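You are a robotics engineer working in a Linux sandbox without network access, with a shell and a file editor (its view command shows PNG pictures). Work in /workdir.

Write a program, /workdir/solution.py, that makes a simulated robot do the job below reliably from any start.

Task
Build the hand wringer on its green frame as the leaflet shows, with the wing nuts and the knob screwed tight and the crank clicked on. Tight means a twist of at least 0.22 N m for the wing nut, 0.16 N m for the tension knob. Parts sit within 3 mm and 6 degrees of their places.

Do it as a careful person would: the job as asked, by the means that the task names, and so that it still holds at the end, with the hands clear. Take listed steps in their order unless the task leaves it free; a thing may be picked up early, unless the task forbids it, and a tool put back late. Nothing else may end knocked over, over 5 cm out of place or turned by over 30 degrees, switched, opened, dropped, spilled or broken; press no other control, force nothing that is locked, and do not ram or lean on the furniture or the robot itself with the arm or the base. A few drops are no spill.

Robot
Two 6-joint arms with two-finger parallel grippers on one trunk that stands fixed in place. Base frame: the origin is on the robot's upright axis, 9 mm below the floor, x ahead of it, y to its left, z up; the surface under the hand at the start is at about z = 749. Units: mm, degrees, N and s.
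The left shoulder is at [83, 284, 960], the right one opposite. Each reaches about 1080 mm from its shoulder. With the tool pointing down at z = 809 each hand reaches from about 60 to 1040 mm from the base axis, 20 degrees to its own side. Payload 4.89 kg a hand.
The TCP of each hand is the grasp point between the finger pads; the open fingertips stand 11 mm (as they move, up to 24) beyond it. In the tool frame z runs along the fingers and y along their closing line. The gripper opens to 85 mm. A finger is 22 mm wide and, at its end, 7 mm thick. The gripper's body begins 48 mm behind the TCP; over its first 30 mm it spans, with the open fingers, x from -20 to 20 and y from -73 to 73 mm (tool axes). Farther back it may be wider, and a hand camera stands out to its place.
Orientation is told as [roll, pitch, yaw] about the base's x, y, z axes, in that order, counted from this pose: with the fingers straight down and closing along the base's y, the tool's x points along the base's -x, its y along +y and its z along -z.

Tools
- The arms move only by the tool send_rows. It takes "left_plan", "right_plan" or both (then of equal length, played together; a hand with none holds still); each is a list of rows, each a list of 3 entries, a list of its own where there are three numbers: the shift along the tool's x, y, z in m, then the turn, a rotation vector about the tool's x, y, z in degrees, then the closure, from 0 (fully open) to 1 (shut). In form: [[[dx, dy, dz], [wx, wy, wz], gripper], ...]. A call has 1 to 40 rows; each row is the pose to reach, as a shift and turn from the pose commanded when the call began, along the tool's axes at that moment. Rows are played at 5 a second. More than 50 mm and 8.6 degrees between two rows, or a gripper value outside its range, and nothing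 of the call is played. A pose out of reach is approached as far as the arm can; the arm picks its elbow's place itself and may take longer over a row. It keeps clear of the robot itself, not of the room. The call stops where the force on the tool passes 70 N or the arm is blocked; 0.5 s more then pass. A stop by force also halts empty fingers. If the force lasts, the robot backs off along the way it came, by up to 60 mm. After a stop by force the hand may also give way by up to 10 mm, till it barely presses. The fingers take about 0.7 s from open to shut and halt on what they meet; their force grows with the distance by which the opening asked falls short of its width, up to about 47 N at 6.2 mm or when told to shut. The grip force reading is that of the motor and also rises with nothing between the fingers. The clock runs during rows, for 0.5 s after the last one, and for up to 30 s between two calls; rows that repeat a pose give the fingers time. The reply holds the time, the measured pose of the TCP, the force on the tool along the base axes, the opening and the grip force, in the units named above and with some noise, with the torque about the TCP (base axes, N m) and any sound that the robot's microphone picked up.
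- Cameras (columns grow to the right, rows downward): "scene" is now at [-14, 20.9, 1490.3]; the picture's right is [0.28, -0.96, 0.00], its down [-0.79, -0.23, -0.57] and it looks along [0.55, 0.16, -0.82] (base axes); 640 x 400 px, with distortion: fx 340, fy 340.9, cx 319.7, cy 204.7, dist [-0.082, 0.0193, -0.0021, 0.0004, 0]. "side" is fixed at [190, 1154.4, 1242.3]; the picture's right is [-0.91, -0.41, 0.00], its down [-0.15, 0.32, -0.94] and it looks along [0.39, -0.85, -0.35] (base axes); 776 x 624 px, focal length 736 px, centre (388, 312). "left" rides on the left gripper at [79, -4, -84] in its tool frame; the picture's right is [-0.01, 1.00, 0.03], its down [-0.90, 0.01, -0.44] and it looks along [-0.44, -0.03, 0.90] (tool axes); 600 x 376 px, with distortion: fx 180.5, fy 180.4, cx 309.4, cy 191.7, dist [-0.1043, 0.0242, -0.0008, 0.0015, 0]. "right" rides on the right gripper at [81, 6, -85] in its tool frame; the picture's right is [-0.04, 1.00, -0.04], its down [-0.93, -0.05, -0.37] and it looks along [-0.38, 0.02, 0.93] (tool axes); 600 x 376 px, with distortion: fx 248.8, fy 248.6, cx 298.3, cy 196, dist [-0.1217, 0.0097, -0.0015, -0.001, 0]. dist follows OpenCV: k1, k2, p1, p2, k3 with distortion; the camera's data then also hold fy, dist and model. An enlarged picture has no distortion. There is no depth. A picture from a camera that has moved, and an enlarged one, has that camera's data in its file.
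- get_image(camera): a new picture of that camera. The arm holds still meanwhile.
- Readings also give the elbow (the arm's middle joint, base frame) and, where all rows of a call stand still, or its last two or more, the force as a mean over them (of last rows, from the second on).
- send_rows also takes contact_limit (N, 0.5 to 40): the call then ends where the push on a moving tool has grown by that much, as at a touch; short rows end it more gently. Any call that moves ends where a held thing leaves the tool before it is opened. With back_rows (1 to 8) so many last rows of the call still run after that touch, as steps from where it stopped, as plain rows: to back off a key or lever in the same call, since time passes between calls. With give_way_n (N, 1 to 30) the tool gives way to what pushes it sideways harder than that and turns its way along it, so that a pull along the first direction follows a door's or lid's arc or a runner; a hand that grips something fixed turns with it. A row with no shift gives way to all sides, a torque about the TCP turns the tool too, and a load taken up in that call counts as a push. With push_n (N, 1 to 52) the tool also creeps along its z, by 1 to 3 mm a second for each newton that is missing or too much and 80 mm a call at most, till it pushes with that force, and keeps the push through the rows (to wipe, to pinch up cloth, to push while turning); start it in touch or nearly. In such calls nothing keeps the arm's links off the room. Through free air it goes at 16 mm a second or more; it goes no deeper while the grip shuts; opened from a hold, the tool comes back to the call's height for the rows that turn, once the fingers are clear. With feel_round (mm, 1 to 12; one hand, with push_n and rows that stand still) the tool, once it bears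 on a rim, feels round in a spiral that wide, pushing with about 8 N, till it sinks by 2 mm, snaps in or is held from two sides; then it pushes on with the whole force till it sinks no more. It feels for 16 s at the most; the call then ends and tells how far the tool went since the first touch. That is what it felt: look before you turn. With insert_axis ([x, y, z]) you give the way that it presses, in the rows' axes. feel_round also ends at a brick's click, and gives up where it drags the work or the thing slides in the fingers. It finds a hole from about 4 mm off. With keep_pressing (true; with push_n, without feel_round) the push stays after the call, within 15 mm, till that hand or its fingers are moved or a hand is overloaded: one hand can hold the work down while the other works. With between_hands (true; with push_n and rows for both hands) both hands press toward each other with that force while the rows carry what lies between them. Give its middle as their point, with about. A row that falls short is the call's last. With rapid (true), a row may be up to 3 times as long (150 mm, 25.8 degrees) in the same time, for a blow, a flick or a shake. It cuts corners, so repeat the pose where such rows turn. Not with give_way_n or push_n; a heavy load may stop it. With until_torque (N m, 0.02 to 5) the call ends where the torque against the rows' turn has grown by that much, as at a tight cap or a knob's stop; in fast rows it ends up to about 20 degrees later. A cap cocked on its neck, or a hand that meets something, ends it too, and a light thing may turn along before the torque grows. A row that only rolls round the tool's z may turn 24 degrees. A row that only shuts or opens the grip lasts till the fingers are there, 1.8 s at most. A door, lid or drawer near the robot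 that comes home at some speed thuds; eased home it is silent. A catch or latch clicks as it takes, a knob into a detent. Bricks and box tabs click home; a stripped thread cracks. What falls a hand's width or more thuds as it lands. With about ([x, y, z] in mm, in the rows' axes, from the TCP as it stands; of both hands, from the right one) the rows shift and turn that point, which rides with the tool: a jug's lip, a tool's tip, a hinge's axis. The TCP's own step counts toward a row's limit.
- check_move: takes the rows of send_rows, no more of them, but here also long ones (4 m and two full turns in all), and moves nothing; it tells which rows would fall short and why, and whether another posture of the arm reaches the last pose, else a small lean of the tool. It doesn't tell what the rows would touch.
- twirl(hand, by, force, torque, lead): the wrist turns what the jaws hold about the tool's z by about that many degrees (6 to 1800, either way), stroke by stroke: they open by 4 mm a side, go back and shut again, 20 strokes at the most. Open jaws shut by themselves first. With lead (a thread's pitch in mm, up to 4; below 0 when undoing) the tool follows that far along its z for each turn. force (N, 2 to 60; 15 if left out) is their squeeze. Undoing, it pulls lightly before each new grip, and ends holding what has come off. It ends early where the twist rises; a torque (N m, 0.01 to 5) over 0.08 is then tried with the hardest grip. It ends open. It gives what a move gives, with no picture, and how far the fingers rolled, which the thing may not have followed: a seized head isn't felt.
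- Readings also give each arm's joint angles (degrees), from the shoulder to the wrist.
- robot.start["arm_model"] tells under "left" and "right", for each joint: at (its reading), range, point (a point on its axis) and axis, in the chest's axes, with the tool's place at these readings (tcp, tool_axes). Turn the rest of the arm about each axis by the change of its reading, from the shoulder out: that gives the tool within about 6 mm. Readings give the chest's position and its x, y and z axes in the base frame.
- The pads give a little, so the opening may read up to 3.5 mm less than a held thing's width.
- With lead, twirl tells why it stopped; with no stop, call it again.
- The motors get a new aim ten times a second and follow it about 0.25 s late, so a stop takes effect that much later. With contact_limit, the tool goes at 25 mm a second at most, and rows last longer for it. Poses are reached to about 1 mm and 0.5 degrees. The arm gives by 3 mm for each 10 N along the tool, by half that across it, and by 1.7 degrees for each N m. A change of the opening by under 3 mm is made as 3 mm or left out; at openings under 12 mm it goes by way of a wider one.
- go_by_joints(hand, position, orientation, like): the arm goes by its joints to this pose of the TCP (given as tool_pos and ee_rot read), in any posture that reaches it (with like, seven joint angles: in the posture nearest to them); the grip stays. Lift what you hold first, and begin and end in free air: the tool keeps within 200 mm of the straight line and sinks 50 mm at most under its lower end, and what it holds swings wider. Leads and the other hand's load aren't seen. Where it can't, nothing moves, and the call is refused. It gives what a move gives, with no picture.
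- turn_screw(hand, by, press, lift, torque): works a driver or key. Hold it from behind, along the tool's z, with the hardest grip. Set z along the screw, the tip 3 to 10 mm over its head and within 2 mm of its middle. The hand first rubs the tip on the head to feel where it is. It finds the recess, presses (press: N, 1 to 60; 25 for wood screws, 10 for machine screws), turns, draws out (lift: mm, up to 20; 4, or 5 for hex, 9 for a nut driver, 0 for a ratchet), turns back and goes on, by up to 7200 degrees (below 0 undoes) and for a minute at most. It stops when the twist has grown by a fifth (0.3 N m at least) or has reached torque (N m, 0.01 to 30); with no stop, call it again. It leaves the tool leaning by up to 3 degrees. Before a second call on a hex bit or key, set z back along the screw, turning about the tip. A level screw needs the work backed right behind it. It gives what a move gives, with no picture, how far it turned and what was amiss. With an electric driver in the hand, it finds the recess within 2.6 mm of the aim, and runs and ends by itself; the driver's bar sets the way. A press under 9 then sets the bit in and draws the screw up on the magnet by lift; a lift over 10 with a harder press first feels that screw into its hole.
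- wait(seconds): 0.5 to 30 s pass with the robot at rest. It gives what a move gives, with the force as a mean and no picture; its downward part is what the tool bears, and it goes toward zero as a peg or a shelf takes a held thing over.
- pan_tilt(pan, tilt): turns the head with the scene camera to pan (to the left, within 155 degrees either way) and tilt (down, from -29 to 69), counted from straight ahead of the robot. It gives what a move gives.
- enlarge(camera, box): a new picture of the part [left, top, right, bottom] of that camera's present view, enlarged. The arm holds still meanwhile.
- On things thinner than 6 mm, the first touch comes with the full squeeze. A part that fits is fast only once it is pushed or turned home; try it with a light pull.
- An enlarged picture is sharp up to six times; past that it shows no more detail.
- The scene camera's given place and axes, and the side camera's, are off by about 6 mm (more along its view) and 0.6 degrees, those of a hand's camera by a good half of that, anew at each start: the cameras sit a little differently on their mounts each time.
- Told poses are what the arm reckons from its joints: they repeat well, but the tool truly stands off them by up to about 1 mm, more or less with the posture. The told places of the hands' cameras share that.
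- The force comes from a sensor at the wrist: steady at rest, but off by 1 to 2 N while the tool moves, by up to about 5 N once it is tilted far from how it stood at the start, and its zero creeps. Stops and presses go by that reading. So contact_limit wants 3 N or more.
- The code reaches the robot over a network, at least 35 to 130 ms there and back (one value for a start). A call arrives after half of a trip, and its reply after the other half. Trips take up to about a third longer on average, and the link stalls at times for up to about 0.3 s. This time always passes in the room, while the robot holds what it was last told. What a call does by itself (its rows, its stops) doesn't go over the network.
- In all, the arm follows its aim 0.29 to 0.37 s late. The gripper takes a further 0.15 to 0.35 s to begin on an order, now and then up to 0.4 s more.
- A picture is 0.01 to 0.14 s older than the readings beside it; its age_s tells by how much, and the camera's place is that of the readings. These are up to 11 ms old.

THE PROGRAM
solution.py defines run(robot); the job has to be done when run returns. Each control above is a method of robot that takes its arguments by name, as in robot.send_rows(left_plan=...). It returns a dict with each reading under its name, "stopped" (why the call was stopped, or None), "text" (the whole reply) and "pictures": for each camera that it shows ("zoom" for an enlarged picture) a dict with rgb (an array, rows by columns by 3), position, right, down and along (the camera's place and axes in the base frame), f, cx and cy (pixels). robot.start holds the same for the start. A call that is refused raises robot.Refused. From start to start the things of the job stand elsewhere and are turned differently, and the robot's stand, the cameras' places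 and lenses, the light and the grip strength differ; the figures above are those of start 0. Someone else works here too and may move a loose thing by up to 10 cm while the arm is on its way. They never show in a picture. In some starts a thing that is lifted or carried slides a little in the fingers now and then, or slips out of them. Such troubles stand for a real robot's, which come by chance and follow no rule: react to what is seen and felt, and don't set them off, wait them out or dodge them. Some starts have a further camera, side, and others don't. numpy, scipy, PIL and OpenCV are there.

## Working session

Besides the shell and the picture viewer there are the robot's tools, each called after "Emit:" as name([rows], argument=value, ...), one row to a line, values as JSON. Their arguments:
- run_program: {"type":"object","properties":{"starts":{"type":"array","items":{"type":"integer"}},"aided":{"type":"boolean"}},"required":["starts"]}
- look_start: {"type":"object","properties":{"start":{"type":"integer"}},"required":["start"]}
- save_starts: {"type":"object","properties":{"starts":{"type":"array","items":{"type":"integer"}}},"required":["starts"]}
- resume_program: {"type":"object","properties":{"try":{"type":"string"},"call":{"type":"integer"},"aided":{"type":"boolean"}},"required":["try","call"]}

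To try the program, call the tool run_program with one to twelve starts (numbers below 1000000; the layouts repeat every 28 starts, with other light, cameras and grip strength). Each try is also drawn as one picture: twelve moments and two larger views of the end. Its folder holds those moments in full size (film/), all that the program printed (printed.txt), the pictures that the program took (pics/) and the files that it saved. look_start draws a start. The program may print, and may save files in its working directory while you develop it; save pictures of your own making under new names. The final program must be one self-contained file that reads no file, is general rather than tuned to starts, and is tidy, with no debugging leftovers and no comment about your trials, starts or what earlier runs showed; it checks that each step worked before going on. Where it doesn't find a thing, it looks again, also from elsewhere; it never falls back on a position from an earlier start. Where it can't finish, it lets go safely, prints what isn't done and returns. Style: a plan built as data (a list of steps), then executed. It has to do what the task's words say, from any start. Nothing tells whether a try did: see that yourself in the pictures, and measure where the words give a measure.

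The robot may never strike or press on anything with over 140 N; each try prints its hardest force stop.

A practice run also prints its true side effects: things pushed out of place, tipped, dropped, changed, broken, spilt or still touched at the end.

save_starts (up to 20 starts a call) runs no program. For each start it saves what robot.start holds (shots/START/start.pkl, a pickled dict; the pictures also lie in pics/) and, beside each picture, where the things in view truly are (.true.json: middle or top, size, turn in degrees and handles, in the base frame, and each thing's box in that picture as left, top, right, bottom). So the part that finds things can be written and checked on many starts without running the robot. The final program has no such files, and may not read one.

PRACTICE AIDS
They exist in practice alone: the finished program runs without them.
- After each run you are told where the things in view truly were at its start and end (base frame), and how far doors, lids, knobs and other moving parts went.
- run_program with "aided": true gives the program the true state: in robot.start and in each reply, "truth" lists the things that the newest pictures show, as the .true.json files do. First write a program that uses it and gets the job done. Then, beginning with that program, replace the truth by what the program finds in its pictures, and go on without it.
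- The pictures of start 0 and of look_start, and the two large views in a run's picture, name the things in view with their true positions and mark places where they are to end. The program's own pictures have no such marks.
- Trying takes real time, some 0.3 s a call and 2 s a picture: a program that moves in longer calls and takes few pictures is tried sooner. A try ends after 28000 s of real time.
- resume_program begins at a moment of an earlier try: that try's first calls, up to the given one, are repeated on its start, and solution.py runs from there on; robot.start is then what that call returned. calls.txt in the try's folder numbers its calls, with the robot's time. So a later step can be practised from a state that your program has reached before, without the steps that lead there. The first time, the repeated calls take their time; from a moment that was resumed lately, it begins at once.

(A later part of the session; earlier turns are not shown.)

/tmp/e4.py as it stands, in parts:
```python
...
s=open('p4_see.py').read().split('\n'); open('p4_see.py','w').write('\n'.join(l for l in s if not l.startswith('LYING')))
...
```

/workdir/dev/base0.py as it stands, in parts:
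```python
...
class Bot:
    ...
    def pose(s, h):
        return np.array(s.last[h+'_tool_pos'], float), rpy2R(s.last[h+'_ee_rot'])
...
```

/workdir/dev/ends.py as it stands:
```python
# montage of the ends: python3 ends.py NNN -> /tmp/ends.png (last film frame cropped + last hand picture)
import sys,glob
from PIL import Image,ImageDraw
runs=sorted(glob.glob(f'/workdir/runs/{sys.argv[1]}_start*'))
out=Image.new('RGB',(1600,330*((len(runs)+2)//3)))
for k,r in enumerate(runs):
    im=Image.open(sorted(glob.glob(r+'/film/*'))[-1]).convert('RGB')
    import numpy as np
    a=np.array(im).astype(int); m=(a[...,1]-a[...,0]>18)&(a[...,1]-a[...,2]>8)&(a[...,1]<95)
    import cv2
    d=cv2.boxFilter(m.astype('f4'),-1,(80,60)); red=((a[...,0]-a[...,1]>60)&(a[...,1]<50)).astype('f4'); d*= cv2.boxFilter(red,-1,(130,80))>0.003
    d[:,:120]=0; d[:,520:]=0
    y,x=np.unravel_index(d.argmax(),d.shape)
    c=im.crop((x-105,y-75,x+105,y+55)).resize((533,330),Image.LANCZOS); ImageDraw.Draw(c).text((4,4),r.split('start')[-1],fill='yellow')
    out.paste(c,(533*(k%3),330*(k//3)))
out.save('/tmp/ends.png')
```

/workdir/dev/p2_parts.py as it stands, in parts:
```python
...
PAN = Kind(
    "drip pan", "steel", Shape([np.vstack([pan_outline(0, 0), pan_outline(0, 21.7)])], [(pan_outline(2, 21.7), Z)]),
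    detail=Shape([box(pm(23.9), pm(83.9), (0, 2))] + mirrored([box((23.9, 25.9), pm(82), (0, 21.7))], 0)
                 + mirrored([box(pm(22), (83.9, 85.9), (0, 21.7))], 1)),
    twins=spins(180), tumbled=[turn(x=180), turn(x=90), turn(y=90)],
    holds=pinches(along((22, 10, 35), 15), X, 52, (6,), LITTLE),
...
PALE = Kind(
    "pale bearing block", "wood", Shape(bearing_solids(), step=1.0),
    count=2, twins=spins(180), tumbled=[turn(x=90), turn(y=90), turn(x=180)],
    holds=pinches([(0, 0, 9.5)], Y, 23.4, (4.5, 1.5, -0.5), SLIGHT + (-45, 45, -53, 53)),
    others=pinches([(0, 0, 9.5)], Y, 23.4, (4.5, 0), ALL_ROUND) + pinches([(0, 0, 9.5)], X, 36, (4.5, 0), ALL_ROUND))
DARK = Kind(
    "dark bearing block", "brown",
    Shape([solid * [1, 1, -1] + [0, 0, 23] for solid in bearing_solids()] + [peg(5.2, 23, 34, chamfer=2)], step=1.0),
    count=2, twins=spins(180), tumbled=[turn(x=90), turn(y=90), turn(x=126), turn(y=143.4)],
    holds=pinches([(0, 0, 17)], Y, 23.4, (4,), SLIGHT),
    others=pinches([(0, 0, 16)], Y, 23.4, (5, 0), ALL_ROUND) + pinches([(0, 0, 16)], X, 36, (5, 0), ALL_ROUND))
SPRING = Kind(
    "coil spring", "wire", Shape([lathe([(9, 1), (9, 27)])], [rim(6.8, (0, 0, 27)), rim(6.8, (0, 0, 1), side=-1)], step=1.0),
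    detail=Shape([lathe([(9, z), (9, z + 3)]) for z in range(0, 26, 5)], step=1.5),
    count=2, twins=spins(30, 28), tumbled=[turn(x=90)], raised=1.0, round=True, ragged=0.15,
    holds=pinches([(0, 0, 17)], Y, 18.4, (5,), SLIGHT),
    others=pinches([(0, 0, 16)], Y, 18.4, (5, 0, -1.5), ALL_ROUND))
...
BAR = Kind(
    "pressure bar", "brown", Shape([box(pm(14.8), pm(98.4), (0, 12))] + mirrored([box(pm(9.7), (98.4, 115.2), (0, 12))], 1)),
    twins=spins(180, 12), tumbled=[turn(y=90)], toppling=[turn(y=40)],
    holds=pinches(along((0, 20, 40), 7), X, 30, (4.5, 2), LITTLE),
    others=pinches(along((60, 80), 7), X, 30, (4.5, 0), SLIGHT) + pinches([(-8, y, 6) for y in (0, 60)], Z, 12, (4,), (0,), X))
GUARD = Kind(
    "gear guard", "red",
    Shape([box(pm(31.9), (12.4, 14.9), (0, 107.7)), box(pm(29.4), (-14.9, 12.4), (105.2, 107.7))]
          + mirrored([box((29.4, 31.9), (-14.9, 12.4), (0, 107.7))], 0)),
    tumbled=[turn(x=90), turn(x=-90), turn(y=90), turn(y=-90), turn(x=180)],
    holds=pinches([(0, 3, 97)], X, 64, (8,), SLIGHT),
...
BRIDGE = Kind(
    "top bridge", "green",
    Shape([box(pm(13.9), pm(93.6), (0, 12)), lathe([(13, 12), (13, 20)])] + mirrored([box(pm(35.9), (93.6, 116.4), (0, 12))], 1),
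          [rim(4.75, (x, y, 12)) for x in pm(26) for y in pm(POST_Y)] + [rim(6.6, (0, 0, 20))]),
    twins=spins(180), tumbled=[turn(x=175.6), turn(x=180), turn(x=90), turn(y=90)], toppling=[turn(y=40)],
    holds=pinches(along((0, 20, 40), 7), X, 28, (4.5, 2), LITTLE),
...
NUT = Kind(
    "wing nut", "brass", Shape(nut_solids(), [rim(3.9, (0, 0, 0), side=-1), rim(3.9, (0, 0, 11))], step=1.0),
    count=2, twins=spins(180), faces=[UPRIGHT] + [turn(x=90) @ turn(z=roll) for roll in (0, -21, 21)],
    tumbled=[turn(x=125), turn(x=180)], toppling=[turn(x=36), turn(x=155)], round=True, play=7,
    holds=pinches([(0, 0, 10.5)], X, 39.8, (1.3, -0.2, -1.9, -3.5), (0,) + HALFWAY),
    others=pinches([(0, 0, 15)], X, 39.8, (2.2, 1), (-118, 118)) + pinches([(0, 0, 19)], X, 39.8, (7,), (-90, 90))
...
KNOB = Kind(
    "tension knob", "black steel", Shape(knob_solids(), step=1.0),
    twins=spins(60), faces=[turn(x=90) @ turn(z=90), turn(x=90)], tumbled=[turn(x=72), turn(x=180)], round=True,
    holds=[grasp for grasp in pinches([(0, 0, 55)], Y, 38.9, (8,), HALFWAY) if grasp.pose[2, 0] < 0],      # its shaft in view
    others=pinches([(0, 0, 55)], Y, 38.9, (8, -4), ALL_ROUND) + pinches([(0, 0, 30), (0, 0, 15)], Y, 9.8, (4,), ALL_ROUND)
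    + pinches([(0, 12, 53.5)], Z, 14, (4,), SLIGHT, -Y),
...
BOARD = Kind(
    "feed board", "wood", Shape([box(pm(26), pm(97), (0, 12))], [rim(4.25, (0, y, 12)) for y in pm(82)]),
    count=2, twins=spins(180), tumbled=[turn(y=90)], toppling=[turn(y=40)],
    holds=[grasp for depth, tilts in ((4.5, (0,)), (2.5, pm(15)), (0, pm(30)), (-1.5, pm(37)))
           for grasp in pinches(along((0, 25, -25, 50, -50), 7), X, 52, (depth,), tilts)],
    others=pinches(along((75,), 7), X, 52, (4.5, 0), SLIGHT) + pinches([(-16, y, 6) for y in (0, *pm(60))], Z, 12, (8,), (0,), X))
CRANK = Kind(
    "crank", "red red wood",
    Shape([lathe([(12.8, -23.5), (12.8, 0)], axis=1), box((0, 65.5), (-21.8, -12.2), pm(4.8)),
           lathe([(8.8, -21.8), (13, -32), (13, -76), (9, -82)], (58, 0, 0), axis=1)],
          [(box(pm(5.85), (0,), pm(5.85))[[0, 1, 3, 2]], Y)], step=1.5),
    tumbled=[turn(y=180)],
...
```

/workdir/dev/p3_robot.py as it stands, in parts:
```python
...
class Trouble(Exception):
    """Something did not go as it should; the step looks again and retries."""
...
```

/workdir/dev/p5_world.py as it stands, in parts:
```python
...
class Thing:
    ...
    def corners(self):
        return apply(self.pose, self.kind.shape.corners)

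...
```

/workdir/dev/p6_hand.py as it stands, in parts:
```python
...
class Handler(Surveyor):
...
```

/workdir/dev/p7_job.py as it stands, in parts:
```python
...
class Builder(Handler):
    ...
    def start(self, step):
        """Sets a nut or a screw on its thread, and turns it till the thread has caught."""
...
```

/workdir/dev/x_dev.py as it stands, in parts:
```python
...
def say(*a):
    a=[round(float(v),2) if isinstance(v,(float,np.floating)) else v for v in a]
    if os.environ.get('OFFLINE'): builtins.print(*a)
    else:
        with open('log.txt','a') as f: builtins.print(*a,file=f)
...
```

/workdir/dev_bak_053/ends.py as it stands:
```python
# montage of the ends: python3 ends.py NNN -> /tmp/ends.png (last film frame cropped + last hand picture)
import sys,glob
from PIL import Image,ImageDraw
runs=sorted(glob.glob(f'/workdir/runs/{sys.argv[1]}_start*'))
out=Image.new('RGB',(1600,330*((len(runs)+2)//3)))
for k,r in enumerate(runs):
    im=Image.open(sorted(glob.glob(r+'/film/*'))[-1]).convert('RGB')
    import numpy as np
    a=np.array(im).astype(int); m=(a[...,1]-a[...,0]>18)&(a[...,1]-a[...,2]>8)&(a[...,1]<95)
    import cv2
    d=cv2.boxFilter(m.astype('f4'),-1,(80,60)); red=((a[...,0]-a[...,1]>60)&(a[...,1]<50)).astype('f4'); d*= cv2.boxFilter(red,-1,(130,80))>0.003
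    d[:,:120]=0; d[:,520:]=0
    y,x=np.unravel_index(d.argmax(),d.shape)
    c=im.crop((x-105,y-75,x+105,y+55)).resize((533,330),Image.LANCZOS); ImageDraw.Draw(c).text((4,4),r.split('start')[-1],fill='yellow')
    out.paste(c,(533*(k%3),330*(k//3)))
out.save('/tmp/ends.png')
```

```bash
cd /workdir/dev && cat x_drop.py | head -30; cat build.sh; cat > x_aside.py <<'EOF'

# forced test of put_aside
_bring0=Handler.bring; _CNT={}
def _bring(s,arm,pose):
    k=arm.load.thing.kind
    sel=int(abs(s.robot.start['left_tool_pos'][0])*10)%2
    if k in ((PAN,PALE,SPRING,GUARD,NUT,BOARD),(DARK,BAR,BRIDGE,KNOB,CRANK))[sel] and _CNT.get(k,0)<3 and (_CNT.get(k,0) or pose[2,3]>s.table+70):
        _CNT[k]=_CNT.get(k,0)+1
        raise Trouble('TEST %d'%_CNT[k])
    return _bring0(s,arm,pose)
Handler.bring=_bring
_aside0=Handler.put_aside
def _aside(s,arm):
    t=arm.load.thing; t0=time.process_time(); _aside0(s,arm); say('ASIDE',t.kind.name,t.centre,t.pose[2,:3],t.corners[:,2].min()-s.table,time.process_time()-t0)
Handler.put_aside=_aside
EOF
python3 t_plan.py ../runs/037_start230/state_cal.pkl; ./build.sh $(cat PARTS) x_dev.py x_aside.py
```

```text
# ---- experiment: the program's own fingers are opened in mid-carry, to practise the recovery
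import random
_follow=Arm.follow
def _dropping(s,poses,gap=None,settle=0,**stops):
    poses=list(poses); load=s.load
    if load and not hasattr(load,'fate'): load.fate=random.random()
    lift=stops.get('contact_limit')==25
    if load and len(poses)>=3 and ((lift and load.fate<0.07) or (not stops and len(poses)>5 and 0.07<=load.fate<0.17) or (stops.get('contact_limit') in (4.5,10,6) and 0.17<=load.fate<0.27)):
        load.fate=1; k=random.randrange(1 if lift else 0,len(poses)-1); k=min(k,30 if lift or not stops else 1); back=inv(s.aim); rows=[]
        for i,p in enumerate(poses[:k+3]):
            d=six_of(back@p)
            if np.linalg.norm(d[3:])>165: break
            rows.append([(d[:3]/1000).tolist(),d[3:].tolist(),s.closure if i<k else float(np.clip(1-(load.gap+10)/FULL_GAP,0,1))])
        rows.append([rows[-1][0],rows[-1][1],float(np.clip(1-(load.gap+10)/FULL_GAP,0,1))])
        s.read(s.robot.send_rows(**{s.name+'_plan':rows})); s.reckon(poses[len(rows)-2]); s.load=None
        _follow(s,[s.aim],0); s.load=load
        say('  DROP',s.robot._n,load.thing.kind.name,s.gap,s.pose[:3,3],s.pose[:3,3]-load.thing.centre)
        raise Trouble('let drop')
    return _follow(s,poses,gap,settle,**stops)
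Arm.follow=_dropping
def skipped(w,step):
    print('SKIPPED',step.kind.name)
    for a in w.arms:
        try: w.free_hand(a)
        except Trouble: pass
    return step.kind in (NUT,KNOB,BOARD,GUARD)
_perform=Builder.perform
Builder.perform=lambda w,step:_perform(w,step) or skipped(w,step)
_print=print
#!/bin/bash
cd /workdir/dev
cat "$@" > ../solution.py
python3 -c "import ast;ast.parse(open('/workdir/solution.py').read())"
037_start230 [] drip:l0 pale:l4@20 pale:l2@74 grey:l1 white:l1 dark:l0@14 dark:r0@12 coil:l1 coil:r0 press:r0 gear:l0 top:l0 wing:l4 Tl0 wing:r4 Tl0 tensi:r2 Tl0 feed:l0/22 feed:l0/22 crank:r0 Wr[15.  1.  5.] Wr[15.  1.  5.] | 34 2253
```

Emit:
run_program(starts=[326,340,341,342], aided=true)

```text
start 326: the program ran to its end; ended at 1799 s after 801 calls; force stops 0; side effects: none; picture: runs/057_start326/film.png
truly, at the start (base frame, mm): drip pan middle [435.0, 230.0, 749.0], turned -84.0 degrees; pale bearing block middle [457.0, -78.0, 749.0], turned -62.0 degrees; dark bearing block middle [340.0, 44.0, 755.0], turned 95.0 degrees; coil spring middle [351.0, 444.0, 752.0], turned -160.0 degrees; feed board middle [609.0, -119.0, 744.0], turned -3.0 degrees; pale bearing block middle [364.0, -45.0, 749.0], turned 21.0 degrees; dark bearing block middle [707.0, 6.0, 755.0], turned -138.0 degrees; coil spring middle [490.0, 92.0, 752.0], turned 122.0 degrees; feed board middle [617.0, -244.0, 744.0], turned 170.0 degrees; grey roller middle [643.0, 623.0, 768.0], turned 111.0 degrees; white roller middle [605.0, 694.0, 768.0], turned 111.0 degrees; pressure bar middle [732.0, 398.0, 744.0], turned 12.0 degrees; top bridge middle [344.0, 229.0, 748.0], turned -87.0 degrees; gear guard middle [474.0, 457.0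, 792.0], turned 152.0 degrees; wing nut middle [445.0, -249.0, 747.0], turned -152.0 degrees; wing nut middle [417.0, 564.0, 747.0], turned 49.0 degrees
truly, at the end (base frame, mm): drip pan middle [564.0, 266.0, 757.0], turned 91.0 degrees; pale bearing block middle [564.0, 161.0, 807.0], turned -89.0 degrees; dark bearing block middle [564.0, 161.0, 883.0], turned 91.0 degrees; coil spring middle [564.0, 161.0, 903.0], turned 171.0 degrees; feed board middle [503.0, 266.0, 824.0], turned 91.0 degrees; pale bearing block middle [561.0, 371.0, 807.0], turned 91.0 degrees; dark bearing block middle [561.0, 371.0, 883.0], turned -89.0 degrees; coil spring middle [562.0, 371.0, 903.0], turned 143.0 degrees; feed board middle [624.0, 266.0, 824.0], turned 91.0 degrees; grey roller middle [564.0, 264.0, 819.0], turned 1.0 degrees; white roller middle [564.0, 272.0, 865.0], turned 1.0 degrees; pressure bar middle [564.0, 265.0, 923.0], turned -90.0 degrees; top bridge middle [563.0, 266.0, 946.0], turned -89.0 degrees; gear guard middle [562.0, 398.0, 842.0], turned -89.0 degrees; wing nut middle [591.0, 161.0, 959.0], turned 146.0 degrees; wing nut middle [536.0, 370.0, 959.0], turned -66.0 degrees
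Fitting the drip pan: TEST 1.
Fitting the drip pan: TEST 2.
Fitting the drip pan: TEST 3.
Fitting the pale bearing block: TEST 1.
Fitting the pale bearing block: TEST 2.
Fitting the pale bearing block: TEST 3.
Fitting the coil spring: TEST 1.
Fitting the coil spring: TEST 2.
Fitting the coil spring: TEST 3.
Fitting the gear guard: TEST 1.
Fitting the gear guard: TEST 2.
Fitting the gear guard: TEST 3.
Fitting the wing nut: TEST 1.
Fitting the wing nut: TEST 2.
Fitting the wing nut: TEST 3.
Fitting the feed board: TEST 1.
Fitting the feed board: TEST 2.
Fitting the feed board: TEST 3.
Fitting the feed board: the feed board has slid too far in the fingers.
The wringer is built.

start 340: the program ran to its end; ended at 1907 s after 799 calls; force stops 0; side effects: none; picture: runs/057_start340/film.png
truly, at the start (base frame, mm): drip pan middle [448.0, 164.0, 758.0], turned -106.0 degrees; pale bearing block middle [355.0, 509.0, 758.0], turned -123.0 degrees; dark bearing block middle [376.0, -91.0, 764.0], turned 20.0 degrees; coil spring middle [340.0, 2.0, 761.0], turned 130.0 degrees; feed board middle [517.0, -215.0, 753.0], turned 165.0 degrees; pale bearing block middle [683.0, 93.0, 758.0], turned 149.0 degrees; dark bearing block middle [744.0, 283.0, 764.0], turned 68.0 degrees; coil spring middle [648.0, -42.0, 761.0], turned -151.0 degrees; feed board middle [479.0, -347.0, 753.0], turned 164.0 degrees; grey roller middle [608.0, 635.0, 777.0], turned -94.0 degrees; white roller middle [613.0, 554.0, 777.0], turned -94.0 degrees; pressure bar middle [591.0, 431.0, 753.0], turned 15.0 degrees; top bridge middle [342.0, 156.0, 757.0], turned -91.0 degrees; gear guard middle [433.0, 316.0, 801.0], turned -23.0 degrees; wing nut middle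 [487.0, -2.0, 756.0], turned -151.0 degrees; wing nut middle [493.0, 59.0, 756.0], turned -31.0 degrees
truly, at the end (base frame, mm): drip pan middle [582.0, 169.0, 766.0], turned 89.0 degrees; pale bearing block middle [583.0, 275.0, 816.0], turned -91.0 degrees; dark bearing block middle [583.0, 275.0, 891.0], turned 89.0 degrees; coil spring middle [583.0, 275.0, 911.0], turned 176.0 degrees; feed board middle [641.0, 168.0, 833.0], turned 89.0 degrees; pale bearing block middle [579.0, 65.0, 816.0], turned -91.0 degrees; dark bearing block middle [579.0, 65.0, 891.0], turned 89.0 degrees; coil spring middle [579.0, 65.0, 911.0], turned -168.0 degrees; feed board middle [521.0, 171.0, 833.0], turned -91.0 degrees; grey roller middle [580.0, 168.0, 828.0], turned -1.0 degrees; white roller middle [581.0, 177.0, 874.0], turned -1.0 degrees; pressure bar middle [581.0, 170.0, 931.0], turned -91.0 degrees; top bridge middle [581.0, 170.0, 955.0], turned -91.0 degrees; gear guard middle [584.0, 303.0, 851.0], turned -91.0 degrees; wing nut middle [605.0, 64.0, 968.0], turned 88.0 degrees; wing nut middle [557.0, 275.0, 968.0], turned 115.0 degrees
Fitting the dark bearing block: TEST 1.
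Fitting the dark bearing block: TEST 2.
Fitting the dark bearing block: TEST 3.
Fitting the dark bearing block: the fingers did not close on the dark bearing block.
Fitting the coil spring: the coil spring does not show in its place.
Fitting the pressure bar: TEST 1.
Fitting the pressure bar: TEST 2.
Fitting the pressure bar: TEST 3.
Fitting the pressure bar: the pressure bar slipped from the fingers.
Fitting the top bridge: TEST 1.
Fitting the top bridge: TEST 2.
Fitting the top bridge: TEST 3.
Fitting the tension knob: TEST 1.
Fitting the tension knob: TEST 2.
Fitting the tension knob: TEST 3.
Fitting the feed board: the feed board slipped from the fingers.
Fitting the crank: TEST 1.
Fitting the crank: TEST 2.
Fitting the crank: TEST 3.
The wringer is built.

start 341: the program ran to its end; ended at 2015 s after 846 calls; force stops 0; side effects: none; picture: runs/057_start341/film.png
truly, at the start (base frame, mm): drip pan middle [466.0, 215.0, 757.0], turned 92.0 degrees; pale bearing block middle [315.0, -352.0, 757.0], turned -33.0 degrees; dark bearing block middle [381.0, -20.0, 763.0], turned -30.0 degrees; coil spring middle [384.0, -139.0, 760.0], turned 46.0 degrees; feed board middle [565.0, -168.0, 752.0], turned 6.0 degrees; pale bearing block middle [669.0, 55.0, 757.0], turned -14.0 degrees; dark bearing block middle [556.0, 347.0, 763.0], turned -16.0 degrees; coil spring middle [449.0, 70.0, 760.0], turned -21.0 degrees; feed board middle [719.0, 362.0, 752.0], turned 146.0 degrees; grey roller middle [456.0, 583.0, 777.0], turned -91.0 degrees; white roller middle [472.0, 504.0, 777.0], turned -91.0 degrees; pressure bar middle [497.0, -313.0, 752.0], turned 172.0 degrees; top bridge middle [356.0, 155.0, 756.0], turned -94.0 degrees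; gear guard middle [361.0, 357.0, 800.0], turned 159.0 degrees; wing nut middle [413.0, -107.0, 755.0], turned -170.0 degrees; wing nut middle [309.0, -79.0, 755.0], turned 6.0 degrees
truly, at the end (base frame, mm): drip pan middle [574.0, 136.0, 765.0], turned -95.0 degrees; pale bearing block middle [581.0, 242.0, 815.0], turned 86.0 degrees; dark bearing block middle [564.0, 32.0, 891.0], turned -94.0 degrees; coil spring middle [565.0, 32.0, 911.0], turned 27.0 degrees; feed board middle [634.0, 132.0, 832.0], turned 86.0 degrees; pale bearing block middle [564.0, 32.0, 815.0], turned -94.0 degrees; dark bearing block middle [581.0, 242.0, 891.0], turned 86.0 degrees; coil spring middle [582.0, 242.0, 911.0], turned 5.0 degrees; feed board middle [513.0, 142.0, 832.0], turned 86.0 degrees; grey roller middle [574.0, 135.0, 828.0], turned -4.0 degrees; white roller middle [574.0, 145.0, 873.0], turned -4.0 degrees; pressure bar middle [573.0, 137.0, 931.0], turned -94.0 degrees; top bridge middle [572.0, 136.0, 954.0], turned -94.0 degrees; gear guard middle [584.0, 269.0, 850.0], turned -94.0 degrees; wing nut middle [555.0, 243.0, 967.0], turned -70.0 degrees; wing nut middle [591.0, 30.0, 967.0], turned 82.0 degrees
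Fitting the dark bearing block: TEST 1.
Fitting the dark bearing block: TEST 2.
Fitting the dark bearing block: TEST 3.
Fitting the pressure bar: TEST 1.
Fitting the pressure bar: TEST 2.
Fitting the pressure bar: TEST 3.
Fitting the pressure bar: the pressure bar slipped from the fingers.
Fitting the top bridge: TEST 1.
Fitting the top bridge: TEST 2.
Fitting the top bridge: TEST 3.
Fitting the tension knob: TEST 1.
Fitting the tension knob: TEST 2.
Fitting the tension knob: TEST 3.
Fitting the tension knob: the tension knob slipped from the fingers.
Fitting the tension knob: the fingers did not close on the tension knob.
Fitting the tension knob: the fingers did not close on the tension knob.
Fitting the crank: the crank slipped from the fingers.
Fitting the crank: TEST 1.
Fitting the crank: TEST 2.
Fitting the crank: TEST 3.
The wringer is built.

start 342: the program ran to its end; ended at 2239 s after 952 calls; force stops 0; side effects: none; picture: runs/057_start342/film.png
truly, at the start (base frame, mm): drip pan middle [477.0, 152.0, 756.0], turned 106.0 degrees; pale bearing block middle [366.0, 74.0, 756.0], turned 138.0 degrees; dark bearing block middle [633.0, 22.0, 762.0], turned 115.0 degrees; coil spring middle [315.0, 549.0, 759.0], turned 44.0 degrees; feed board middle [483.0, -82.0, 751.0], turned 4.0 degrees; pale bearing block middle [450.0, 340.0, 756.0], turned 7.0 degrees; dark bearing block middle [413.0, 29.0, 762.0], turned 153.0 degrees; coil spring middle [663.0, -27.0, 759.0], turned 43.0 degrees; feed board middle [531.0, 448.0, 751.0], turned -17.0 degrees; grey roller middle [518.0, 581.0, 775.0], turned 111.0 degrees; white roller middle [480.0, 652.0, 775.0], turned 111.0 degrees; pressure bar middle [621.0, -225.0, 751.0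], turned 59.0 degrees; top bridge middle [329.0, 250.0, 755.0], turned -93.0 degrees; gear guard middle [346.0, 417.0, 799.0], turned -141.0 degrees; wing nut middle [444.0, -233.0, 754.0], turned -19.0 degrees; wing nut middle [325.0, -31.0, 754.0], turned 39.0 degrees
truly, at the end (base frame, mm): drip pan middle [553.0, 225.0, 764.0], turned 96.0 degrees; pale bearing block middle [541.0, 330.0, 814.0], turned -84.0 degrees; dark bearing block middle [562.0, 121.0, 890.0], turned 96.0 degrees; coil spring middle [542.0, 330.0, 910.0], turned 6.0 degrees; feed board middle [613.0, 231.0, 831.0], turned -84.0 degrees; pale bearing block middle [562.0, 121.0, 814.0], turned -84.0 degrees; dark bearing block middle [542.0, 330.0, 890.0], turned -84.0 degrees; coil spring middle [562.0, 121.0, 910.0], turned -156.0 degrees; feed board middle [492.0, 219.0, 831.0], turned -84.0 degrees; grey roller middle [552.0, 223.0, 826.0], turned 6.0 degrees; white roller middle [551.0, 233.0, 872.0], turned 6.0 degrees; pressure bar middle [553.0, 225.0, 930.0], turned 96.0 degrees; top bridge middle [552.0, 225.0, 953.0], turned 96.0 degrees; gear guard middle [539.0, 358.0, 849.0], turned -85.0 degrees; wing nut middle [588.0, 123.0, 966.0], turned 90.0 degrees; wing nut middle [516.0, 327.0, 966.0], turned 121.0 degrees
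Fitting the drip pan: TEST 1.
Fitting the drip pan: TEST 2.
Fitting the drip pan: TEST 3.
Fitting the pale bearing block: TEST 1.
Fitting the pale bearing block: TEST 2.
Fitting the pale bearing block: TEST 3.
Fitting the pale bearing block: the fingers did not close on the pale bearing block.
Fitting the white roller: the white roller slipped from the fingers.
Fitting the coil spring: TEST 1.
Fitting the coil spring: TEST 2.
Fitting the coil spring: TEST 3.
Fitting the coil spring: the coil spring slipped from the fingers.
Fitting the coil spring: the coil spring has to be taken in another way.
Fitting the coil spring: the coil spring slipped from the fingers.
Fitting the gear guard: the gear guard slipped from the fingers.
Fitting the gear guard: TEST 1.
Fitting the gear guard: TEST 2.
Fitting the gear guard: TEST 3.
Fitting the wing nut: TEST 1.
Fitting the wing nut: TEST 2.
Fitting the wing nut: TEST 3.
Fitting the feed board: TEST 1.
Fitting the feed board: TEST 2.
Fitting the feed board: TEST 3.
Fitting the crank: the crank slipped from the fingers.
The wringer is built.
```

```bash
cd /workdir/dev; for r in 326 340 341 342; do echo "== $r"; grep -h "ASIDE\|hidden\|BUG\|HEARD.*thud" ../runs/057_start$r/log.txt | cut -c1-150 | tr '\n' ';'; echo; done; python3 ends.py 057
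```

```text
== 326
ASIDE drip pan [442.22 254.54 747.52] [0. 0. 1.] -1.03 0.13;  hidden pale bearing block;ASIDE pale bearing block [601.37  54.33 749.53] [-0.  0.  1.] 0.49 0.43;ASIDE coil spring [441.64 254.36 750.55] [0. 0. 1.] 0.01 0.33;ASIDE gear guard [681.87 494.34 790.61] [-0. -0.  1.] -0.83 0.45;ASIDE wing nut [681.12 493.51 749.56] [0.   0.14 0.99] 0.26 0.31;ASIDE feed board [642.24  35.23 743.29] [ 0. -0.  1.] -0.4 0.31;
== 340
ASIDE dark bearing block [443.73 181.26 763.71] [ 0. -0.  1.] 0.44 0.49;ASIDE pressure bar [583.66 421.43 752.64] [-0.  0.  1.] 0.34 0.17;ASIDE top bridge [403.72 161.28 756.14] [-0.  0.  1.] -0.14 0.26;ASIDE tension knob [403.56   1.1  777.17] [0.18 0.22 0.96] 0.79 0.29;ASIDE crank [523.54 -78.74 759.8 ] [0. 0. 1.] 0.59 0.28;
== 341
  hidden pale bearing block;ASIDE dark bearing block [488.62 365.91 762.78] [-0.  0.  1.] 0.54 0.32;ASIDE pressure bar [448.98 146.67 750.26] [-0. -0.  1.] -1.0 0.43;ASIDE top bridge [409.08 146.12 755.84] [ 0. -0.  1.] 0.63 0.19;ASIDE crank [488.87 -94.02 758.92] [-0. -0.  1.] 0.65 0.32;
== 342
ASIDE drip pan [476.24 152.2  754.71] [ 0. -0.  1.] -0.22 0.05;ASIDE pale bearing block [426.4  213.88 756.07] [-0.  0.  1.] 0.45 0.43;ASIDE coil spring [426.09 213.69 757.94] [-0.  0.  1.] 0.91 0.34;  HEARD 292 thud;ASIDE gear guard [426.69 214.27 797.11] [0. 0. 1.] -0.9 0.28;ASIDE wing nut [386.28 214.4  755.14] [-0.  0.  1.] 0.45 0.33;ASIDE feed board [406.39 434.34 749.81] [ 0. -0.  1.] -0.28 0.41;
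```

View /tmp/ends.png

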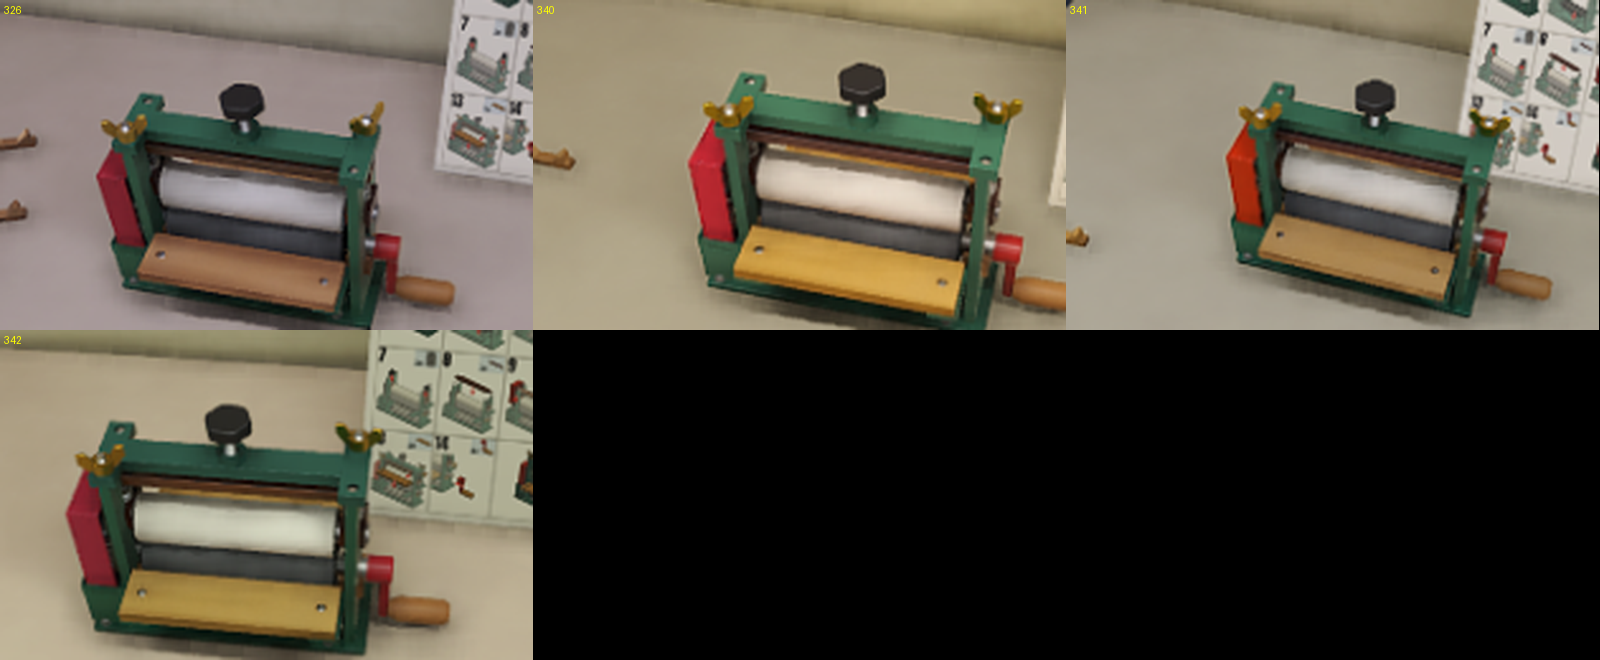

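```bash
cd /workdir/dev && python3 strip.py /workdir/final_v4.py && cp -r /workdir/dev /workdir/dev_bak_057 2>/dev/null; ./build.sh $(cat PARTS) x_dev.py
```

```text
unknown set()
unused set() set()
2467 lines; over 140: []
```

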